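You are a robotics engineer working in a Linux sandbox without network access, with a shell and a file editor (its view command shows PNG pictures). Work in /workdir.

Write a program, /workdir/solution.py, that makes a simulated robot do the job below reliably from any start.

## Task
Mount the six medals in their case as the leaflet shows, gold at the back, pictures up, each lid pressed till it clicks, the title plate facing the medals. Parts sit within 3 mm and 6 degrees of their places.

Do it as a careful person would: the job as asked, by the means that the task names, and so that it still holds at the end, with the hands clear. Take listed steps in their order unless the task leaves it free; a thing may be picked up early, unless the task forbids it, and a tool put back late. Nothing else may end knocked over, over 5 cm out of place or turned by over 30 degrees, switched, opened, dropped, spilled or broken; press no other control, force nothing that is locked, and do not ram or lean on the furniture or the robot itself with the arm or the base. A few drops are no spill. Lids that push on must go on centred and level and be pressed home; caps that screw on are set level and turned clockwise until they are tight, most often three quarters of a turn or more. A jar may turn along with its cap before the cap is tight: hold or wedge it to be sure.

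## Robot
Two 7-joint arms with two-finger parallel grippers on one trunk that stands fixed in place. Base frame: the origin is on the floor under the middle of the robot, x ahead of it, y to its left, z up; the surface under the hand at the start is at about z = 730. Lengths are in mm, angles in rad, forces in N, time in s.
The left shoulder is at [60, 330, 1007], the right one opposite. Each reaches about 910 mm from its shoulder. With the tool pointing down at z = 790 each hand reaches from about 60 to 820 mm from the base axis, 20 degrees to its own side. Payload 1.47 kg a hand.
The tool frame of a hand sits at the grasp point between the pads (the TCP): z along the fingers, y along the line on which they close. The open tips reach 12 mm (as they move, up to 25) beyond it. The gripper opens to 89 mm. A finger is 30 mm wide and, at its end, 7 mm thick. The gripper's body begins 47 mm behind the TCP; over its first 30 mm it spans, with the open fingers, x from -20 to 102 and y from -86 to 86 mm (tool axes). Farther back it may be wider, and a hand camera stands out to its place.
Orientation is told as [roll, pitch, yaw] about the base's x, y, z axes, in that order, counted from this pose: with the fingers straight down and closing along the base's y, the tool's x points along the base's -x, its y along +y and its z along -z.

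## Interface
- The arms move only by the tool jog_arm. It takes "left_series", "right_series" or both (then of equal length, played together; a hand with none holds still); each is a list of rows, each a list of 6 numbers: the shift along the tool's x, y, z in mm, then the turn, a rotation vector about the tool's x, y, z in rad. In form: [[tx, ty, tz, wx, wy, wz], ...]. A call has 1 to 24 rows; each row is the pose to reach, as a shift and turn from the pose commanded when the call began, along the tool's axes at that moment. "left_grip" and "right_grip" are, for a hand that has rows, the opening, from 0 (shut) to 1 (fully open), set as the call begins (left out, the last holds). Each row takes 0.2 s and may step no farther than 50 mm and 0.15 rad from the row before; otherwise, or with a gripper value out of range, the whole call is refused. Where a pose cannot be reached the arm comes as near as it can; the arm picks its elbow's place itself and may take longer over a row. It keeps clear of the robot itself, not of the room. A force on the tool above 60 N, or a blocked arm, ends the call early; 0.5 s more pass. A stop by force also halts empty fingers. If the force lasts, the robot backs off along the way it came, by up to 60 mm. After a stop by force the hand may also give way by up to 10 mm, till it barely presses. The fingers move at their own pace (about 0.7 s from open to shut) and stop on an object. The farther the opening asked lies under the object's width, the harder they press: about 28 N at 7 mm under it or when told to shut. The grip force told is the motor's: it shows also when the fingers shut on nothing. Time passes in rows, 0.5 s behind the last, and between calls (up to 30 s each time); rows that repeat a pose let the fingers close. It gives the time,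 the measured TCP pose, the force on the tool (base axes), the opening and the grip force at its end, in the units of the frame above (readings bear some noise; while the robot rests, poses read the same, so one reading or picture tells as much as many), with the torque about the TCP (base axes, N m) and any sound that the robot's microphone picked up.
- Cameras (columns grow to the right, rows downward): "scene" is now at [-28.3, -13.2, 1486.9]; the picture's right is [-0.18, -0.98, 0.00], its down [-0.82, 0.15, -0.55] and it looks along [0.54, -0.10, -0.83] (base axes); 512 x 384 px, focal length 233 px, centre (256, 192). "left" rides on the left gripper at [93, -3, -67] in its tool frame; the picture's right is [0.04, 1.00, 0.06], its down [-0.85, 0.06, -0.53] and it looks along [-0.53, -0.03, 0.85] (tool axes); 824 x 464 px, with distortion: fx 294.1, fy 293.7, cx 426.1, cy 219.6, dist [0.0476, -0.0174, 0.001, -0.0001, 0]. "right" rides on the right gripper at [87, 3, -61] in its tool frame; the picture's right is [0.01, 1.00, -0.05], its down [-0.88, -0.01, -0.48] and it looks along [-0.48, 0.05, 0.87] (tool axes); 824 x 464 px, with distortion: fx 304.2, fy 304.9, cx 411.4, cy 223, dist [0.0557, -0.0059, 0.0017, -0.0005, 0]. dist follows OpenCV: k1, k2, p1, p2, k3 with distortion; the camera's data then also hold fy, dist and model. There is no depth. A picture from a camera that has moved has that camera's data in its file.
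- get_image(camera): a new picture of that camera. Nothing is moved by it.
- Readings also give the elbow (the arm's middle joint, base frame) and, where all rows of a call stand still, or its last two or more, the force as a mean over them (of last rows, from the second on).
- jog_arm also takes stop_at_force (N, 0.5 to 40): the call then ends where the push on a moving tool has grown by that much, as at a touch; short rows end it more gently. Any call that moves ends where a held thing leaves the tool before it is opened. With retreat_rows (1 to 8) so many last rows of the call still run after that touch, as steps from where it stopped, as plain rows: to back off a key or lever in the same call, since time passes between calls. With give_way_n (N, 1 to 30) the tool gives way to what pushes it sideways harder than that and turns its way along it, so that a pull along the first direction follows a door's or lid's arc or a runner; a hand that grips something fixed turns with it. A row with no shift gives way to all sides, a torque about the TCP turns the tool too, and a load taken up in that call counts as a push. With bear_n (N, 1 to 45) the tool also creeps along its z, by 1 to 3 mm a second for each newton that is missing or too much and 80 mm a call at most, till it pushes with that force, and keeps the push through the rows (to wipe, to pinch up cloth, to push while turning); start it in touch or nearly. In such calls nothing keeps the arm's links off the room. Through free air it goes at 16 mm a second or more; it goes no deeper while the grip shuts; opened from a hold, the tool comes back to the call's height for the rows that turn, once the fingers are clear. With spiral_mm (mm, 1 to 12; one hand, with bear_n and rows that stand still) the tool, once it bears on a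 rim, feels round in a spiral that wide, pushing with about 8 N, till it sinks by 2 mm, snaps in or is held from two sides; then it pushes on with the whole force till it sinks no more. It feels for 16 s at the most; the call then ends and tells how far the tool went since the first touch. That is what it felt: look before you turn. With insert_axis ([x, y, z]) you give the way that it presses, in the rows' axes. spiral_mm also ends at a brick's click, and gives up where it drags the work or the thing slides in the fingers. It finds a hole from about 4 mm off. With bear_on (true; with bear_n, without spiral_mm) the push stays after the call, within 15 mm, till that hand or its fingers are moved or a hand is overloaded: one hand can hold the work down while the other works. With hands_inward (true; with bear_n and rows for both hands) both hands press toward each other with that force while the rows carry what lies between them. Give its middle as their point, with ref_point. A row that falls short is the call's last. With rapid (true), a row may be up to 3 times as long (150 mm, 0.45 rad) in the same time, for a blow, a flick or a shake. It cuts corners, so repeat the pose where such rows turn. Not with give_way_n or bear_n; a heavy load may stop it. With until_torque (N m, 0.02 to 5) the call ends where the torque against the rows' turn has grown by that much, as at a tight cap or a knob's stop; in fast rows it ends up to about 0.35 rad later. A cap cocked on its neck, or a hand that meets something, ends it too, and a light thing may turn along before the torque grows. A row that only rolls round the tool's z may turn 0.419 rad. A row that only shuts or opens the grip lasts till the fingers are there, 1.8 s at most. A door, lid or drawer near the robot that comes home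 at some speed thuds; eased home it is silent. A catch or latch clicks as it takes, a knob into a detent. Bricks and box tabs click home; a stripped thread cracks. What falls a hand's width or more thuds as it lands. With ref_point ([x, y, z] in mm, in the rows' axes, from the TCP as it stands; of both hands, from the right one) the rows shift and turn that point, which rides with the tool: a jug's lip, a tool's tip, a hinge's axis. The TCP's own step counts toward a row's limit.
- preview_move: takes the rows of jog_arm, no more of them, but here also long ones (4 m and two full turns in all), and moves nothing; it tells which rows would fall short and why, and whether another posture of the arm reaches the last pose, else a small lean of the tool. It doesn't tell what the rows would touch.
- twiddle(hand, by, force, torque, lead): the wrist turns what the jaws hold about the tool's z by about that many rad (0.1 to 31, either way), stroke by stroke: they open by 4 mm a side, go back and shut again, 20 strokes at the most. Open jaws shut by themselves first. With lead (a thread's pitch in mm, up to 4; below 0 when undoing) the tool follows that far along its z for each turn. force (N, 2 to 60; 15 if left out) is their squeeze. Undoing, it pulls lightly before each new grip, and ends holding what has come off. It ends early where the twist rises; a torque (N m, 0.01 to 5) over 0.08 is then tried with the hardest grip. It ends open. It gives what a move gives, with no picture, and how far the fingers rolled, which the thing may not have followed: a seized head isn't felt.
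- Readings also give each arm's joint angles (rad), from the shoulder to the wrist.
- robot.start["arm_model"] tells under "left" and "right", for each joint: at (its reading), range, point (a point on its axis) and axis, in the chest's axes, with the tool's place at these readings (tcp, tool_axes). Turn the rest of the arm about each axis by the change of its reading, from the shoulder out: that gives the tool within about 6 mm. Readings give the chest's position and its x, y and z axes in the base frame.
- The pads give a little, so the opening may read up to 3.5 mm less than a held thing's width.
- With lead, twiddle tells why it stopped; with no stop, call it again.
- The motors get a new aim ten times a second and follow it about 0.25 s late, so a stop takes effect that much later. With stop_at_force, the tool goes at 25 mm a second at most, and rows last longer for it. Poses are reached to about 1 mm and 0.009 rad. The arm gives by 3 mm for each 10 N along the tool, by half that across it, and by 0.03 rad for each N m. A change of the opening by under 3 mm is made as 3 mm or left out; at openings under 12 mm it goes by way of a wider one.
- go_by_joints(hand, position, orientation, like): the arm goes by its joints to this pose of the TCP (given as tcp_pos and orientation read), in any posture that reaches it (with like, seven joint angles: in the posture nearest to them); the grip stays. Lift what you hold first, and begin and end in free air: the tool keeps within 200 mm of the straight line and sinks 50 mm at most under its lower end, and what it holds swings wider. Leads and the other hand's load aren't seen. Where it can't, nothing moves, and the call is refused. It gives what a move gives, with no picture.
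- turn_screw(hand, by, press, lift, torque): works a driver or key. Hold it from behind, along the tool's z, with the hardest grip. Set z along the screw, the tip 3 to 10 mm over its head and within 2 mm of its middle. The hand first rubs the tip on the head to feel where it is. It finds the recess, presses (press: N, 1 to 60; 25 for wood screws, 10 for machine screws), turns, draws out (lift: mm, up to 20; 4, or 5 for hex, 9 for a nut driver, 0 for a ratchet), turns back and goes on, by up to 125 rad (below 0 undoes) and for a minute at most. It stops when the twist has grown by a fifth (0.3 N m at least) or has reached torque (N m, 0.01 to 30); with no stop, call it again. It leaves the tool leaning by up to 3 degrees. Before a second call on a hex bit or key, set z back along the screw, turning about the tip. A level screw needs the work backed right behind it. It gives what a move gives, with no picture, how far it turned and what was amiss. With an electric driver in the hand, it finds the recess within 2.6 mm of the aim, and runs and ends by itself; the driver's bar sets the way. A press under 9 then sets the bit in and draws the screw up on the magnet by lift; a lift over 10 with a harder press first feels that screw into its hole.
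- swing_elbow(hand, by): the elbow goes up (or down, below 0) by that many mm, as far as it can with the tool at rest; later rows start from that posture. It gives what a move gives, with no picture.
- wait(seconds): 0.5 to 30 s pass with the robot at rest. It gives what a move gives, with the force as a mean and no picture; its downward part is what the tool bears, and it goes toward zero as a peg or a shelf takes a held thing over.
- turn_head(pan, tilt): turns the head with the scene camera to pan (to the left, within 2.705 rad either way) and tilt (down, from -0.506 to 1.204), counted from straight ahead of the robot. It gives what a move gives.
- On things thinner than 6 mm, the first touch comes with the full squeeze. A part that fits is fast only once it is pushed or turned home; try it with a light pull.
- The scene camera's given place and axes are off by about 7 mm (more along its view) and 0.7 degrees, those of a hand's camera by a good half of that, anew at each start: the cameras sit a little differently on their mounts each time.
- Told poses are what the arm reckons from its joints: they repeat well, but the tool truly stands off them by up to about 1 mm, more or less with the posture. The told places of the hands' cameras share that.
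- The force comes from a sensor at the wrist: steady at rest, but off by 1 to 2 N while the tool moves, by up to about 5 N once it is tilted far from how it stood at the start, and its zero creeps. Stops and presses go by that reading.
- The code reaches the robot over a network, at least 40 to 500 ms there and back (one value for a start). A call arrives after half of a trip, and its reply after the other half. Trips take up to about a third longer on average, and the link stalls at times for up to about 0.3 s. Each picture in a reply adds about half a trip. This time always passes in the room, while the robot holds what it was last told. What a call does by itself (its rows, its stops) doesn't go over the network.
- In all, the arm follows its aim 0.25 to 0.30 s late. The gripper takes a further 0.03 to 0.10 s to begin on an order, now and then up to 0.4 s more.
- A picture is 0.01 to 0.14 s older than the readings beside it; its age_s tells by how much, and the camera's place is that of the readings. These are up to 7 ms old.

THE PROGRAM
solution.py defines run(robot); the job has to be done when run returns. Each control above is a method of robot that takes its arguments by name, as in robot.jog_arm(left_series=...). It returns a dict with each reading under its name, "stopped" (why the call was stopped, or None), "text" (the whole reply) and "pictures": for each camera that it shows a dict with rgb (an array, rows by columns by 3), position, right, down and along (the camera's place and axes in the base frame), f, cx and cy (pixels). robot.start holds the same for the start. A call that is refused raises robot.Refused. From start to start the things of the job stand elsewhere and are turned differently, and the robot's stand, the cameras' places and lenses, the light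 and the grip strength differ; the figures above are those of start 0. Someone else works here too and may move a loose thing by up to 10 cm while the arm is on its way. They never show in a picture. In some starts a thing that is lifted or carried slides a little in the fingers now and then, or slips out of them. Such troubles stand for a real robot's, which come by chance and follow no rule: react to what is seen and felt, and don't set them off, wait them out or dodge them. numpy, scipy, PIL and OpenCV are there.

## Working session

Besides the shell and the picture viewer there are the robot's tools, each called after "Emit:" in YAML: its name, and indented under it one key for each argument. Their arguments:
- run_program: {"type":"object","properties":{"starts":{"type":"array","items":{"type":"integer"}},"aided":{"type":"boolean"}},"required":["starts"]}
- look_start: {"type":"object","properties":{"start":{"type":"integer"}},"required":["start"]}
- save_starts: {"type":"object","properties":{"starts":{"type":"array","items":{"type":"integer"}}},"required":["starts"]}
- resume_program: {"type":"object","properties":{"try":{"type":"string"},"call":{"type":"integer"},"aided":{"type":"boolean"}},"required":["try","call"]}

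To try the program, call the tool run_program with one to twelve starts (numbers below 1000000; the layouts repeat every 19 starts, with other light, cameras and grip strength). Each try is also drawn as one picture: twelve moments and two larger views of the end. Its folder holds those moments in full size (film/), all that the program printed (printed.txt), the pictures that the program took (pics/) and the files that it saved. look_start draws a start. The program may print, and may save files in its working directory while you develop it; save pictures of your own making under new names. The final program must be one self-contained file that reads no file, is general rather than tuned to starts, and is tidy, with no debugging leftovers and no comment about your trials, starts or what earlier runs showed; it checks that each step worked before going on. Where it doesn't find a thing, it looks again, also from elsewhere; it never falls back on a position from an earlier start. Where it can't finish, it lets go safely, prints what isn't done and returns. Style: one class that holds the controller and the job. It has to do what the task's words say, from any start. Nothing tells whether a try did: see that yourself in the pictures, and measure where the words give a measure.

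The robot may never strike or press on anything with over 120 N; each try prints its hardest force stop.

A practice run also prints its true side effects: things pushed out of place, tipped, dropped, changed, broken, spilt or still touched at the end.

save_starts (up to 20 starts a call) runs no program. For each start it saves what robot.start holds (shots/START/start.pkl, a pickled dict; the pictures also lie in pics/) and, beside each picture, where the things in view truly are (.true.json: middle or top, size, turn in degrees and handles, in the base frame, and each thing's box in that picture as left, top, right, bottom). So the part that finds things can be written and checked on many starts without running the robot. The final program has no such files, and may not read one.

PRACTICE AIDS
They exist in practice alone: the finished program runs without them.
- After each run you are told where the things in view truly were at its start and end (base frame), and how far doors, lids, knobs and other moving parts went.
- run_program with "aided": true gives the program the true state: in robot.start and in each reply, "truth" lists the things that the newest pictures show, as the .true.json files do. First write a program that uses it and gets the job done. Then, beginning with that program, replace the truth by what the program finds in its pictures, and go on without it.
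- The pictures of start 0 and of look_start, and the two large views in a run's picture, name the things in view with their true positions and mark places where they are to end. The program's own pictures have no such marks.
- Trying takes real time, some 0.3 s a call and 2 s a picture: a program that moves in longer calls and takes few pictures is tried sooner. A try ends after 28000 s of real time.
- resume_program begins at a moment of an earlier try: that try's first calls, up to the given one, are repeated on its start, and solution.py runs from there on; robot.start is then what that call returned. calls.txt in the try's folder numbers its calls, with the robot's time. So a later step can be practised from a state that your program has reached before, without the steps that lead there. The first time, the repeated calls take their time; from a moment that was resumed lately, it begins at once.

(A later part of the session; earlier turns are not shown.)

```bash
cd /workdir; ls; ls dev runs; cat dev/build.sh; cat dev/p9_debug.py; cat dev/p1_vision.py
```

```text
dev
pics
runs
shots
solution.py
start0
dev:
ba.py
base.py
build.sh
cal_005_start1.pkl
cal_005_start16.pkl
cal_005_start9.pkl
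cur.py
dims.py
faces.pkl
geo.py
kin.py
kv.py
m.png
m1.png
mont.py
p1_v008.bak
p1_vision.py
p2_job.py
p2_v008.bak
p9_debug.py
pictures.txt
t1.py
t10.py
t11.py
t12.py
t13.py
t2.py
t3.py
t4.py
t5.py
t6.py
t7.py
t8.py
t9.py
truth.py
zoom.py

runs:
002_start0
003_start0
004_start0
005_start1
005_start16
005_start9
007_start7
008_start1
008_start7
#!/bin/sh
# build.sh [final]
cd /workdir/dev
if [ "$1" = final ]; then cat p1_vision.py p2_job.py | grep -v '#dbg$' > ../solution.py; else cat p1_vision.py p2_job.py p9_debug.py > ../solution.py; fi
cat p1_vision.py p2_job.py p9_debug.py > cur.py; python3 -m py_compile ../solution.py; rm -rf ../__pycache__; wc -l ../solution.py


import pickle, copy, traceback, time as _time
np.set_printoptions(suppress=True, precision=3, linewidth=250)
_LOG = []; _KEPT = []; _STATE = SimpleNamespace(calls=0, t=0.0, cost={})
def _fmt(a):
    if isinstance(a, (float, np.floating)): return f"{a:.2f}"
    if isinstance(a, np.ndarray) and a.ndim == 1: return "[" + " ".join(f"{v:.2f}" if i < 3 else f"{v:.3f}" for i, v in enumerate(a)) + "]"
    if isinstance(a, tuple): return "(" + " ".join(map(_fmt, a)) + ")"
    if isinstance(a, SimpleNamespace): return "{" + " ".join(f"{k}={_fmt(v)}" for k, v in vars(a).items() if k not in ("view", "hand")) + "}"
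    return str(a)
def log(*a): _LOG.append(f"{_STATE.calls:4d} " + " ".join(map(_fmt, a)))
def extra(r):
    return [l for l in r.get("text", "").split("\n") if not l.startswith(("left_", "right_", "time", "chest", "head", "left joints", "right joints"))]
def keep(job, hand, view):
    state = copy.deepcopy({k: v for k, v in vars(job).items() if k not in ("robot", "readings", "views")})
    v = {k: v for k, v in vars(view).items() if k not in ("rgb", "layers", "free")}
    _KEPT.append((_STATE.calls, hand.name, v, job.opening(hand), state))
class _Proxy:
    def __init__(s, r): s._r = r; s.start = r.start; s.Refused = r.Refused
    def __getattr__(s, n):
        def call(**k):
            t = _time.time(); r = getattr(s._r, n)(**k); _STATE.calls += 1; _STATE.cost[n] = round(_STATE.cost.get(n, 0) + _time.time() - t, 1)
            if n != "get_image":
                e = [l[:200] for l in extra(r) if "as much as was asked" not in l and "mean" not in l]
                if e: log("      <" + n + ">", e)
                _STATE.t = r.get("time", _STATE.t)
            return r
        return call
def run(robot):
    t = _time.time()
    try: MedalMounter(_Proxy(robot)).run()
    except Exception: log(traceback.format_exc()); print(traceback.format_exc()[-600:])
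    print("calls", _STATE.calls, "sim", _STATE.t, "real", round(_time.time() - t), "cpu", round(_time.process_time()), _STATE.cost)
    open("log.txt", "w").write("\n".join(_LOG) + "\n"); pickle.dump(_KEPT, open("kept.pkl", "wb"))
"""Mounts six medals in their case: capsules, gold, silver, lids, title plate.

Lengths are in mm and angles in rad. The set's measures are given for scale 1;
the scale itself, all heights and the cameras' errors are measured in each run.
"""
from itertools import product
from types import SimpleNamespace

import cv2
import numpy as np
from scipy.ndimage import gaussian_filter1d, maximum_filter
from scipy.optimize import least_squares
from scipy.spatial.transform import Rotation

# The robot.
SIDE = {"left": 1, "right": -1}
FINGERS_DOWN = np.diag([-1.0, 1.0, -1.0])
UP = np.array([0.0, 0.0, 1.0])
FULL_OPENING = 88.8
FINGER_HALF_WIDTH = 15.5
SHOULDER = np.array([60.0, 330.0, 1007.0])
TOOL_LENGTH = 247.0
WRIST_OFFSET = 76.0
ARM_REACH = 638.0
WRIST_RANGE = (0.3, 5.6)
ELBOW_UP = [-1.93, 0.88, 2.18, 2.22, -0.68, 1.54, -2.34]

# The case. Its frame lies in the middle of its top, x toward the slot.
CASE_HALF = np.array([90.0, 120.0])
CASE_HEIGHT = 17.3
HOLE_DEPTH = 4.8
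HOLE_X = {"gold": 25.15, "silver": -48.35}
HOLE_Y = (75.4, -3.93, -77.44)
HOLE_RADIUS = (27.21, 23.37, 19.54)
SLOT = np.array([76.43, 0.0, 10.45])
BLOCK_HALF = np.array([8.6, 55.5])

# The parts; sizes are counted from large to small.
SIZES = ("large", "medium", "small")
METALS = ("gold", "silver")
CAPSULE_RADIUS = (26.9, 23.05, 19.2)
MEDAL_RADIUS = (21.15, 17.3, 13.45)
HEIGHT = {"capsule": 12.5, "lid": 7.8, "gold": 3.85, "silver": 3.85}
SHOULDER_HEIGHT = 7.7
SEAT_HEIGHT = {"capsule": 0.0, "lid": 7.7, "gold": 7.5, "silver": 7.5}
PEDESTAL_HEIGHT = 8.6
PLATE_HALF = np.array([1.92, 48.1, 17.3])
MAT_THICKNESS = 12.0
HOLES = tuple(product(METALS, range(3)))

# How far a held part stands out below the finger tips.
PROTRUSION = {"capsule": 3.0, "lid": 1.5, "gold": 0.3, "silver": 0.3, "plate": 18.0}

# The medals' pictures, upright: lighthouse, harbour and mountains.
TONES = "#*+-:."
PICTURES = """\
           :-:--:                        ::::::                        ::::::
        **-:::-::---                  ::::::::::::                  ::::::::::::
      ..::::::::::::--              ....::::::::::::              ...::--:.:::::::
     :....:::::::::::--            ......::::::::::::            .....:::...:::::::
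    -::*++*-::::::::::::          ::::::::::::::::::::          :::::::::...::::::::
   --::----::::::::::::::        ::::::::::::::::::::::        :::::::::.....::::::::
  ::--::..::::::::::::::::      ::::::::::::::::::::::::      :-::::::::......::::::::
  ::::::..::::::::::::::-:      ::::::::::::::::::::::::      :::::::::--:..-:::::::::
 :::::::..:::::::::::---:::    :::::::::::::::::::::::::.    :::::::::-++-.:++-::::::::
 :::::::..::::::::------:::    :::*-:-:::::-::::::::::::.    ::::::::-++++--+++-:::::::
 :::::::..:::::::::----::::    +++#*-*-:-:+#-::::::::::..    ::::::::-++++++++++-::::::
:::::::----:::::::::::::::::  -**+++*#*+#+**+:::::::::::::  :::--:::-+++++++++++-:::::::
:::::::+##*:::::::::::::::::  -.:-++-++*#*+++-------------  :::++-::+++++++++++++-::---:
:::::::*##*:::::::::::::::::  :::-*++*++*++*+----------+--  ::-+++--++++++++++++++:-++-:
:::::::*##*:::::::::::::::::  :+:-*++#++#++#+-+---------:-  :-++++++++++++++++++++-++++-
:::::::-+++:::::::::::::::::  -+--*++*++*++*+++-++++---::-  :-++++++++++++++++++++++++++
:-*+:::....:::::::::::::-:::  ++++++++++++++++-:++++++-:.+  -+++++++++++++++++++++++++++
 ###*--...:-++++++++++++--+    +++++++-++++++-:.-+++++::.    ++++++++++++++++++++++++++
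 ::::++...:+******+*****-:+    +--+++++++++++::.:+++++-+-    ++++++++++++++++++++++++++
 .-:.++....+***++++****+***    ++++++++++++++::.:+++++*##    ++++++++++++++++++++++++++
  #+.**....+****+*********      ++++++++++++-:-..-++++++      ++++++++++++++++++++++++
  #+-**----*#*************      ********#*++-:-..:++++++      ++++++++++++++++++++**++
   #*###########*********        #**###*#*++::-..:+++++        +++*++++++++++**++***+
    ####*#######**++****          ++**++**+***#*+++-++          ++#*+++++*+++#*++*#*
     **##########++++++            +**++*++*#####*+++            +#*++++**+--#+--##
      ##*########***+*              *+++*+++*+**++++              #+---:+*:::#-.-#
        **########**                  ++*+++++++++                  .:+:+#:.:#+.
           ######                        ++++++                        :+#-.:
"""


# ---------------------------------------------------------------- geometry

def unit(v):
    return v / np.maximum(np.linalg.norm(v, axis=-1, keepdims=True), 1e-9)


def wrapped(angle):
    return (angle + np.pi) % (2 * np.pi) - np.pi


def turned(vector):
    return cv2.Rodrigues(np.array(vector, float))[0]


def about_z(angle):
    return turned([0.0, 0.0, angle])


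def tool_axes(yaw, pitch=0.0, roll=0.0):
    return about_z(yaw) @ turned([0.0, pitch, 0.0]) @ turned([roll, 0.0, 0.0]) @ FINGERS_DOWN


def tool_angles(axes):
    return Rotation.from_matrix(axes @ FINGERS_DOWN).as_euler("xyz")[::-1]


def tip_length(opening):
    """How far the finger tips reach beyond the TCP; they swing on links."""
    return np.sqrt(55.0 ** 2 - (opening / 2 - 9.2) ** 2) - 29.7


def axes_of(pose):
    """A pose is x, y, z, yaw, pitch and roll."""
    return tool_axes(*pose[3:])


def shifted(pose, shift):
    return np.r_[pose[:3] + shift, pose[3:]]


def lifted(pose, height):
    return shifted(pose, height * UP)


def from_tool(pose, points):
    return pose[:3] + points @ axes_of(pose).T


def pose_for(point, offset, *angles):
    """The pose that brings `offset`, given in the tool's frame, to `point`."""
    return np.r_[point - tool_axes(*angles) @ offset, angles, 0.0, 0.0][:6]


def tip_height(pose, opening):
    """The height of the fingers' lowest corner."""
    return pose[2] - tip_length(opening) * np.cos(pose[4]) - FINGER_HALF_WIDTH * abs(np.sin(pose[4]))


def hold_point(opening, pitch, protrusion):
    """Where a level part's underside lies in a hand that leans by `pitch`."""
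    along = np.clip(-100 * pitch, -9.0, 9.0)
    drop = protrusion + (FINGER_HALF_WIDTH - abs(along)) * abs(np.sin(pitch))
    return np.array([along, 0.0, tip_length(opening)]) - drop * UP @ tool_axes(0.0, pitch)


def bearing(hand, point):
    return np.arctan2(point[1] - hand.shoulder[1], point[0] - hand.shoulder[0])


def wrist_turn(hand, pose):
    """How far the last joint stands from the end of its travel."""
    return hand.side * (pose[3] - bearing(hand, pose))


def unwound(hand, pose):
    """The same pose with the yaw that the last joint can get to."""
    turns = np.floor((wrist_turn(hand, pose) + 0.4) / (2 * np.pi))
    return pose - [0, 0, 0, hand.side * 2 * np.pi * turns, 0, 0]


def overreach(hand, pose):
    """By how much the wrist would lie too far from the shoulder."""
    along = axes_of(pose)[:, 2]
    to_shoulder = hand.shoulder - pose[:3] + TOOL_LENGTH * along
    axial = to_shoulder @ along
    return np.hypot(np.linalg.norm(to_shoulder - axial * along) - WRIST_OFFSET, axial) - ARM_REACH


def reaches(hand, pose):
    return (WRIST_RANGE[0] <= wrist_turn(hand, pose) <= WRIST_RANGE[1]
            and max(overreach(hand, pose), overreach(hand, lifted(pose, 40))) <= 0)


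def drawn_in(hand, pose):
    """The pose, moved toward the shoulder till it is in reach."""
    inward = unit((hand.shoulder - pose[:3]) * [1, 1, 0])
    for _ in range(4):
        pose = shifted(pose, inward * max(overreach(hand, pose), 0))
    return pose


def box(low, high):
    return np.array(list(product(*zip(low, high))), float)


def ring(count):
    """Radial and tangential unit vectors round the z axis."""
    a = (np.arange(count) + 0.5) * 2 * np.pi / count
    return np.c_[np.cos(a), np.sin(a), 0 * a], np.c_[-np.sin(a), np.cos(a), 0 * a]


def rectangle(half, spacing):
    """Points, tangents and outward normals along a level rectangle."""
    rows = []
    for out in np.array([[1.0, 0, 0], [0, 1.0, 0], [-1.0, 0, 0], [0, -1.0, 0]]):
        along = np.cross(UP, out)
        depth, length = abs(out[:2]) @ half, abs(along[:2]) @ half
        for t in np.linspace(1.5 - length, length - 1.5, max(3, int(2 * length / spacing))):
            rows.append((out * depth + along * t, along, out))
    return tuple(np.array(rows).transpose(1, 0, 2))


# ----------------------------------------------------------------- cameras

def make_view(picture):
    u, _, vt = np.linalg.svd([picture["right"], picture["down"], picture["along"]])
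    rgb = np.asarray(picture["rgb"], np.float32)
    return SimpleNamespace(
        rgb=rgb, eye=np.array(picture["position"], float), axes=u @ vt,
        focal=np.array([picture["f"], picture.get("fy", picture["f"])]),
        centre=np.array([picture["cx"], picture["cy"]]),
        dist=np.array(picture.get("dist", np.zeros(5)), float),
        free=np.pad(np.ones(np.subtract(rgb.shape[:2], 8), np.uint8), 4), layers={})


def corrected(view, error):
    """The view with its camera shifted and turned along its own axes."""
    return SimpleNamespace(**{**vars(view), "eye": view.eye + error[:3] @ view.axes,
                              "axes": turned(error[3:6]).T @ view.axes})


def project(view, points):
    q = (points - view.eye) @ view.axes.T
    x, y = (q[..., i] / np.maximum(q[..., 2], 1.0) for i in (0, 1))
    k1, k2, p1, p2, k3 = view.dist
    r = x * x + y * y
    near = np.minimum(r, 3.6)
    gain, fade = 1 + near * (k1 + near * (k2 + near * k3)), near / np.maximum(r, 1e-9)
    bent = [x * gain + fade * (2 * p1 * x * y + p2 * (r + 2 * x * x)),
            y * gain + fade * (2 * p2 * x * y + p1 * (r + 2 * y * y))]
    return np.stack(bent, -1) * view.focal + view.centre


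def sample(image, pixels, how=cv2.INTER_LINEAR):
    grid = np.clip(pixels, -100, 2000).astype(np.float32)
    if grid.ndim == 2:
        return cv2.remap(image, grid[None], None, how)[0]
    return cv2.remap(image, grid, None, how)


def in_sight(view, points):
    return sample(view.free, project(view, points), cv2.INTER_NEAREST) > 0


def without(view, *solids):
    """The view with all that these convex solids cover masked out."""
    free = view.free.copy()
    for corners in solids:
        hull = cv2.convexHull(np.round(project(view, corners)).astype(np.int32))
        cv2.fillConvexPoly(free, hull, 0)
        cv2.polylines(free, [hull], True, 0, 5)
    return SimpleNamespace(**{**vars(view), "free": free})


def finger_solids(opening):
    """Boxes round the pads, their backs and their links, in the tool's frame."""
    y, tip = opening / 2, tip_length(opening)
    links = np.r_[box((-17, y + 1, tip - 45), (17, y + 22, tip - 38)),
                  box((-17, 8, -50), (17, 75, -49))]
    finger = [box((-16, y, tip - 45), (16, y + 7.5, tip)),
              box((-10, y, tip - 45), (10, y + 15, tip - 1)), links]
    return [corners * [1, side, 1] for corners in finger for side in (1, -1)]


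def plane_grid(origin, rows, columns, half, step):
    """Points of a plane as a picture: `rows` points up in it, `columns` to its left."""
    a, b = (np.arange(int(h / step), -int(h / step) - 1, -1) * step for h in half)
    return origin + a[:, None, None] * rows + b[None, :, None] * columns


def level_grid(origin, half, step, yaw=0.0):
    axes = about_z(yaw)
    return plane_grid(origin, axes[:, 0], axes[:, 1], half, step)


def layer(view, name):
    """A picture in which things of this kind stand out as bright."""
    if name not in view.layers:
        r, g, b = cv2.split(view.rgb)
        recipes = {
            "case": lambda: 100 * np.log((b + 12) / (np.maximum(r, g) + 12)),
            "mat": lambda: 100 * np.log((g + 12) / (0.6 * r + 0.4 * b + 12)),
            "capsule": lambda: 90 * np.log(np.minimum(np.minimum(r, 1.3 * g), 1.7 * b) + 30),
            "lid": lambda: -60 * np.log(np.maximum(np.maximum(r, g), b) + 25),
            "plate": lambda: 100 * np.log((r + 6) / (0.5 * (g + b) + 6)),
            "light": lambda: np.log((r + g) / 2 + 8)}
        view.layers[name] = recipes[name]()
    return view.layers[name]


# ------------------------------------------------------- fitting to edges

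def find_edges(view, name, points, tangents, outward, reach):
< truncated lines 397-467 >
...--------------------------- the case

def case_frame(values):
    """Origin and scaled axes from x, y, z, yaw, scale and two slants."""
    return values[:3], turned([*values[5:7], 0.0]) @ about_z(values[3]) * values[4]


def case_model(filled=()):
    """The edges of the case's blue top; `filled` names holes that hold a capsule."""
    radial, tangent = ring(48)
    pieces = [(*rectangle(CASE_HALF, 4.0), "border")]
    for metal, size in product(METALS, range(3)):
        rim = [HOLE_X[metal], HOLE_Y[size], 0.0] + HOLE_RADIUS[size] * radial
        pieces.append((rim, tangent, -radial, "filled" if (metal, size) in filled else "empty"))
    points, tangents, outward = (np.vstack([piece[i] for piece in pieces]) for i in range(3))
    role = np.concatenate([[piece[3]] * len(piece[0]) for piece in pieces])
    border, empty = role == "border", role == "empty"
    behind_block = (points[:, 0] > SLOT[0]) & (abs(points[:, 1]) < BLOCK_HALF[1] + 12)

    def model(values, view):
        origin, axes = case_frame(values)
        placed, out = points @ axes.T + origin, outward @ axes.T
        facing = (unit(view.eye - placed) * out).sum(1)
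        placed[border & (facing > 0)] -= HOLE_DEPTH * axes[:, 2]
        return placed, tangents @ axes.T, out, (border | empty | (facing < -0.3)) & ~behind_block
    return model


def fit_case(view, start, spread, filled=(), reaches=(8, 4)):
    stages = [("case", reach) for reach in reaches] + [(None, 2), (None, 1.5)]
    return fit(case_model(filled), [view], start, spread, stages)


def hand_eye(views, sightings, top=None):
    """The camera's error and the case's pose and scale that make all sightings agree."""
    marks = box((-60, -80, 0), (60, 80, 0))[::2]

    def marks_of(case):
        origin, axes = case_frame(case)
        return origin + marks @ axes.T

    def misfit(values):
        error, case = values[:6], values[6:]
        rows = [error / [30, 30, 30, 0.1, 0.1, 0.1], [2 * (case[4] - 1), 5 * (case[2] - (top or case[2]))]]
        for view, seen in zip(views, sightings):
            true = corrected(view, error)
            rays = (marks_of(seen) - view.eye) @ view.axes.T @ true.axes
            rows.append((true.eye + rays * case[4] / seen[4] - marks_of(case)).ravel())
        return np.concatenate(rows)

    best = least_squares(misfit, np.r_[np.zeros(6), sightings[-1]], x_scale="jac", loss="soft_l1", f_scale=0.3)
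    return best.x[:6], best.x[6:], best.fun.std()


def hole_centre(case, hole):
    origin, axes = case_frame(case)
    return origin + axes @ [HOLE_X[hole[0]], HOLE_Y[hole[1]], 0.0]


def search_case(view, near, half, scales):
    """Finds the blue top with its six holes on the level plane through `near`."""
    step = 2.5
    grid = level_grid(np.array(near, float), half, step)
    valid = in_sight(view, grid)
    blue = sample(layer(view, "case"), project(view, grid))
    if valid.sum() < 3000:
        return None
    low, high = np.percentile(blue[valid], 25), np.sort(blue[valid])[-1500]
    evidence = (np.clip((blue - low) / max(high - low, 10.0) * 4 - 2.2, -1, 1) * valid).astype(np.float32)
    patch = level_grid(np.zeros(3), (150, 165), step)
    best = (0.3, None)
    for scale, yaw in product(scales, np.arange(-0.5, 0.51, 0.04)):
        local = (patch @ about_z(yaw))[..., :2] / scale
        beyond = (abs(local) - CASE_HALF).max(-1)
        shape = np.where(beyond < 0, 1.0, -1.0) * (beyond < 15)
        for metal, size in product(METALS, range(3)):
            shape[np.linalg.norm(local - [HOLE_X[metal], HOLE_Y[size]], axis=-1) < HOLE_RADIUS[size]] = -1
        match = cv2.filter2D(evidence, -1, shape.astype(np.float32), borderType=cv2.BORDER_CONSTANT)
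        score = match.max() / abs(shape).sum()
        if score > best[0]:
            best = (score, np.r_[grid[np.unravel_index(match.argmax(), match.shape)], yaw, scale, 0, 0])
    return best[1]


# ------------------------------------------------------------- round parts

def radius_of(kind, size):
    return (MEDAL_RADIUS if kind in METALS else CAPSULE_RADIUS)[size]


def part_axes(values):
    """A part's axes from its x, y, z, two slants and turn."""
    return turned([*values[3:5], 0.0]) @ about_z(values[5])


def disc_model(kind, size, scale, floor):
    """The outline and the inner rim of a capsule or a lid, as far as they lie over `floor`."""
    r, h = CAPSULE_RADIUS[size], HEIGHT[kind]
    if kind == "capsule":
        profile = [(0, 0), (r - 0.9, 0), (r, 1.5), (r, SHOULDER_HEIGHT), (r - 3.25, h), (r - 4.65, h), (r - 4.65, 8)]
        polarity, always = [1, 1, 1, 1, -1], [0, 0, 1, 0, 0]
    else:
        profile = [(0, 0), (r - 0.15, 0), (r - 0.15, h - 0.4), (r - 0.5, h), (r - 4.85, h), (r - 4.85, h - 0.6), (r, h - 0.6)]
        polarity, always = [1, 1, 1, -1, -1], [0] * 5
    profile = (np.array(profile) - [0, h / 2]) * scale
    faces = unit(np.diff(profile, axis=0)[:, ::-1] * [1, -1])
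    radial, tangent = ring(64)
    points, before, after = (np.vstack([a * radial + b * UP for a, b in rows])
                             for rows in (profile[1:-1], faces[:-1], faces[1:]))
    tangents, outward = np.tile(tangent, (5, 1)), np.vstack([sign * radial for sign in polarity])

    def model(values, view):
        axes = part_axes(values)
        to_eye = (view.eye - values[:3]) @ axes - points
        first, second = (to_eye * before).sum(1) > 0, (to_eye * after).sum(1) > 0
        visible = (first != second) | (second & (np.repeat(always, 64) > 0))
        placed = points @ axes.T + values[:3]
        return placed, tangents @ axes.T, outward @ axes.T, visible & (placed[:, 2] > floor)
    return model


def find_discs(view, origin, half, scale):
    """Lists the round things on the level plane through `origin`."""
    grid = level_grid(origin, half, 1.0)
    pixels = project(view, grid)
    valid = cv2.erode(sample(view.free, pixels, cv2.INTER_NEAREST), np.ones((3, 3))) > 0
    valid &= unit(view.eye - grid)[..., 2] > 0.5
    colour = np.log(cv2.GaussianBlur(sample(view.rgb, pixels), (0, 0), 0.8) + 15)
    across, down = (cv2.Sobel(colour, -1, *order, scale=1 / 8) for order in ((1, 0), (0, 1)))
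    energy = (across ** 2 + down ** 2).sum(-1) + 0.035 ** 2
    double = [((across ** 2 - down ** 2).sum(-1) / energy * valid).astype(np.float32),
              (2 * (across * down).sum(-1) / energy * valid).astype(np.float32)]
    radii = np.arange(11.0, 30.0) * scale
    row, column = np.mgrid[-33:34, -33:34]
    angle, rounds = 2 * np.arctan2(row, column), []
    for radius in radii:
        band = np.exp(-0.5 * ((np.hypot(row, column) - radius) / 0.7) ** 2)
        rounds.append(sum(cv2.filter2D(part, -1, band * wave(angle) / band.sum())
                          for part, wave in zip(double, (np.cos, np.sin))))
    rounds = np.array(rounds)
    best = rounds.max(0)
    peaks = np.argwhere((best == maximum_filter(best, 15)) & (best > 0.5) & valid)
    discs = []
    for i, j in sorted(peaks, key=lambda peak: -best[tuple(peak)]):
        around = rounds[:, max(i - 2, 0):i + 3, max(j - 2, 0):j + 3].max((1, 2))
        radius = radii[around > 0.8 * best[i, j]].max()
        if all(np.linalg.norm(grid[i, j] - d.centre) > 0.8 * max(radius, d.radius) for d in discs):
            discs.append(SimpleNamespace(centre=grid[i, j].copy(), radius=radius, score=best[i, j], view=view))
    return discs


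def fit_medal(views, size, scale, start, spread):
    """Fits a medal's x, y, z, two slants and turn to the picture on its face.

    The result's `score` is the correlation with that picture.
    """
    rows = [line.ljust(90)[30 * size:30 * size + 28] for line in PICTURES.splitlines()]
    tones = np.array([[TONES.find(sign) for sign in row] for row in rows])
    x, y = (13.5 - np.argwhere(tones >= 0).T) * 1.6 / 28
    shading = np.linalg.qr(np.array([x ** i * y ** j for i in range(4) for j in range(4 - i)]).T)[0]
    face = (np.c_[x, y, 0 * x] * MEDAL_RADIUS[size] + UP * HEIGHT["gold"] / 2) * scale

    def detail(values):
        return unit(values - values @ shading @ shading.T)

    def seen(view, points):
        return detail(sample(layer(view, "light"), project(view, points)))

    def misfit(at):
        points = face @ part_axes(at).T + at[:3]
        return np.concatenate([seen(view, points) - picture for view in views]) * 20

    picture = detail(tones[tones >= 0])
    start, spread = np.r_[start[:5], 0.0], np.r_[spread, 1.0]
    turns = np.radians(np.arange(-180, 180, 5))
    faces = np.array([face @ part_axes([*start[:5], turn]).T for turn in turns]) + start[:3]
    shifts = level_grid(np.zeros(3), (3, 3), 1).reshape(-1, 3) * MEDAL_RADIUS[size] * 0.07
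    scores = np.array([seen(views[0], faces + shift) @ picture for shift in shifts])
    shift, turn = np.unravel_index(scores.argmax(), scores.shape)
    start[5] = turns[turn]
    values = start + np.r_[shifts[shift], 0, 0, 0]
    ray = np.r_[unit(views[0].eye - values[:3]), 0, 0, 0]
    values = min((values + ray * depth for depth in np.linspace(-2.5, 2.5, 31) * spread[2]),
                 key=lambda at: np.linalg.norm(misfit(at)))
    nudges = np.diag([0.15, 0.15, 0.15, 0.02, 0.02, 0.02])
    for _ in range(10):
        slopes = np.array([(misfit(values + n) - misfit(values - n)) / (2 * n.sum()) for n in nudges])
        values = values - np.linalg.solve(slopes @ slopes.T + np.diag(spread ** -2),
                                          slopes @ misfit(values) + (values - start) / spread ** 2)
    return SimpleNamespace(values=values, score=1 - (misfit(values) ** 2).sum() / (800 * len(views)))


def fit_part(views, kind, size, scale, start, spread, reaches=(8, 4), floor=0.0):
    if kind in METALS:
        return fit_medal(views, size, scale, start, spread)
    stages = [(kind, reach) for reach in (*reaches, 2)] + [(None, 1.5)]
    return fit(disc_model(kind, size, scale, floor), views, [*start[:5], 0], [*spread, 0], stages)


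def metal_of(view, centre, radius):
    """Gold lacks blue, whatever the colour of the light on the ground around it."""
    face, ground = (np.log(np.median(sample(view.rgb, project(view, centre + r * ring(40)[0])), axis=0) + 4)
                    for r in (0.6 * radius, radius + 10))
    log("   option metal", face[1] - face[2], ground[1] - ground[2], face[0] - face[2], ground[0] - ground[2])  #dbg
    return "gold" if face[1] - face[2] > 0.7 * (ground[1] - ground[2]) + 0.35 else "silver"


def identify(views, disc, scale):
    """Tells which part a round thing is and how it lies."""
    options, depth = [], 8.0 if len(views) > 1 else 2.0
    for kind, size in product(("capsule", "lid", metal_of(views[0], disc.centre, disc.radius)), range(3)):
        radius = radius_of(kind, size) * scale
        if abs(radius + 1 - disc.radius) > 5:
            continue
        start = [*disc.centre, 0, 0]
        if kind not in METALS:
            start = fit_part(views, kind, size, scale, start, [8, 8, depth, 0.02, 0.02], (16, 10, 6)).values
        found = fit_part(views, kind, size, scale, start, [8, 8, depth, 0.3, 0.3], (6, 4, 3))
        log("   option", kind, size, found.values, found.score)  #dbg
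        options.append(SimpleNamespace(kind=kind, size=size, radius=radius, centre=found.values[:3],
                                       slant=found.values[3:5], turn=found.values[5], score=found.score))
    return max(options, key=lambda part: part.score + 0.3 * (part.kind in METALS and part.score > 0.7), default=None)


def bare_spots(view, ground, half, room):
    """Points of the mat that have so much bare mat all round them."""
    grid = level_grid(ground, half, 3.0)
    valid = in_sight(view, grid)
    green = sample(cv2.GaussianBlur(layer(view, "mat"), (0, 0), 1.5), project(view, grid))
    bare = valid & (green > np.percentile(green[valid], 75) - 18)
    return grid[::4, ::4][cv2.distanceTransform(np.pad(bare, 1).astype(np.uint8), cv2.DIST_L2, 5)[1:-1:4, 1:-1:4] > room / 3]


# --------------------------------------------------------- the title plate

def plate_model(scale, floor):
    """The plate's outline over `floor`; its x runs through it and its y along it."""
    rows = []
    for along in range(3):
        length = PLATE_HALF[along] - 1
        for signs, t in product(product((1, -1), repeat=2), np.linspace(-length, length, int(length / 2) + 5)):
            first, second = np.delete(np.eye(3), along, 0) * np.array(signs)[:, None]
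            rows.append(((first + second) * PLATE_HALF + t * np.eye(3)[along], np.eye(3)[along], first, second))
    points, tangents, first, second = np.array(rows).transpose(1, 0, 2)

    def model(values, view):
        axes = part_axes(values)
        to_eye = (view.eye - values[:3]) @ axes - points * scale
        visible = (to_eye * first).sum(1) * (to_eye * second).sum(1) < 0
        placed = points @ axes.T * scale + values[:3]
        return placed, tangents @ axes.T, (first + second) @ axes.T, visible & (placed[:, 2] > floor)
    return model


def fit_plate(views, scale, start, spread, reaches=(8, 4), floor=0.0):
    stages = [("plate", reach) for reach in (*reaches, 2)] + [(None, 1.5)]
    return fit(plate_model(scale, floor), views, start, spread, stages)


def search_plate(views, ground, half, scale):
    """Finds a brass-coloured sheet that stands on its edge near the point `ground`."""
    grid = level_grid(ground, half, 1.5)

    def brass(height):
        points = grid + height * scale * UP
        seen = np.array([in_sight(view, points) for view in views])
        colour = np.array([sample(layer(view, "plate"), project(view, points)) for view in views])
        plain = np.array([np.percentile(c[s], 25) if s.any() else 0 for c, s in zip(colour, seen)])
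        votes = np.clip((colour - plain[:, None, None] - 25) / 30, 0, 1)
        return np.where(seen, votes, 1).min(0) * (seen.sum(0) > 1)

    evidence = (brass(18) + brass(24) + brass(30)) / 3 - brass(46) / 2
    patch, best = level_grid(np.zeros(3), (60, 60), 1.5), (0.4, None)
    for turn in np.radians(np.arange(-90, 90, 2)):
        x, y, _ = abs(patch @ about_z(turn) / scale).transpose(2, 0, 1)
        inside = (x < PLATE_HALF[0]) & (y < PLATE_HALF[1])
        around = (x < 12) & (y < PLATE_HALF[1] + 8) & ~inside
        match = cv2.filter2D(evidence, -1, inside / inside.sum() - around / around.sum())
        if match.max() > best[0]:
            foot = grid[np.unravel_index(match.argmax(), match.shape)]
            best = (match.max(), np.r_[foot + PLATE_HALF[2] * scale * UP, 0.0, 0.0, turn])
    return best[1]


def lettering(view, values, scale):
    """How much print the plate's face shows; negative where the view is from behind its x."""
    axes = part_axes(values) * scale
    side = np.sign((view.eye - values[:3]) @ axes[:, 0])
    face = plane_grid(values[:3] + side * PLATE_HALF[0] * axes[:, 0], axes[:, 2], axes[:, 1], (3, 38), 0.5)
    light = sample(layer(view, "light"), project(view, face))
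    return side * (gaussian_filter1d(light, 1.2) - gaussian_filter1d(light, 8)).std()
```

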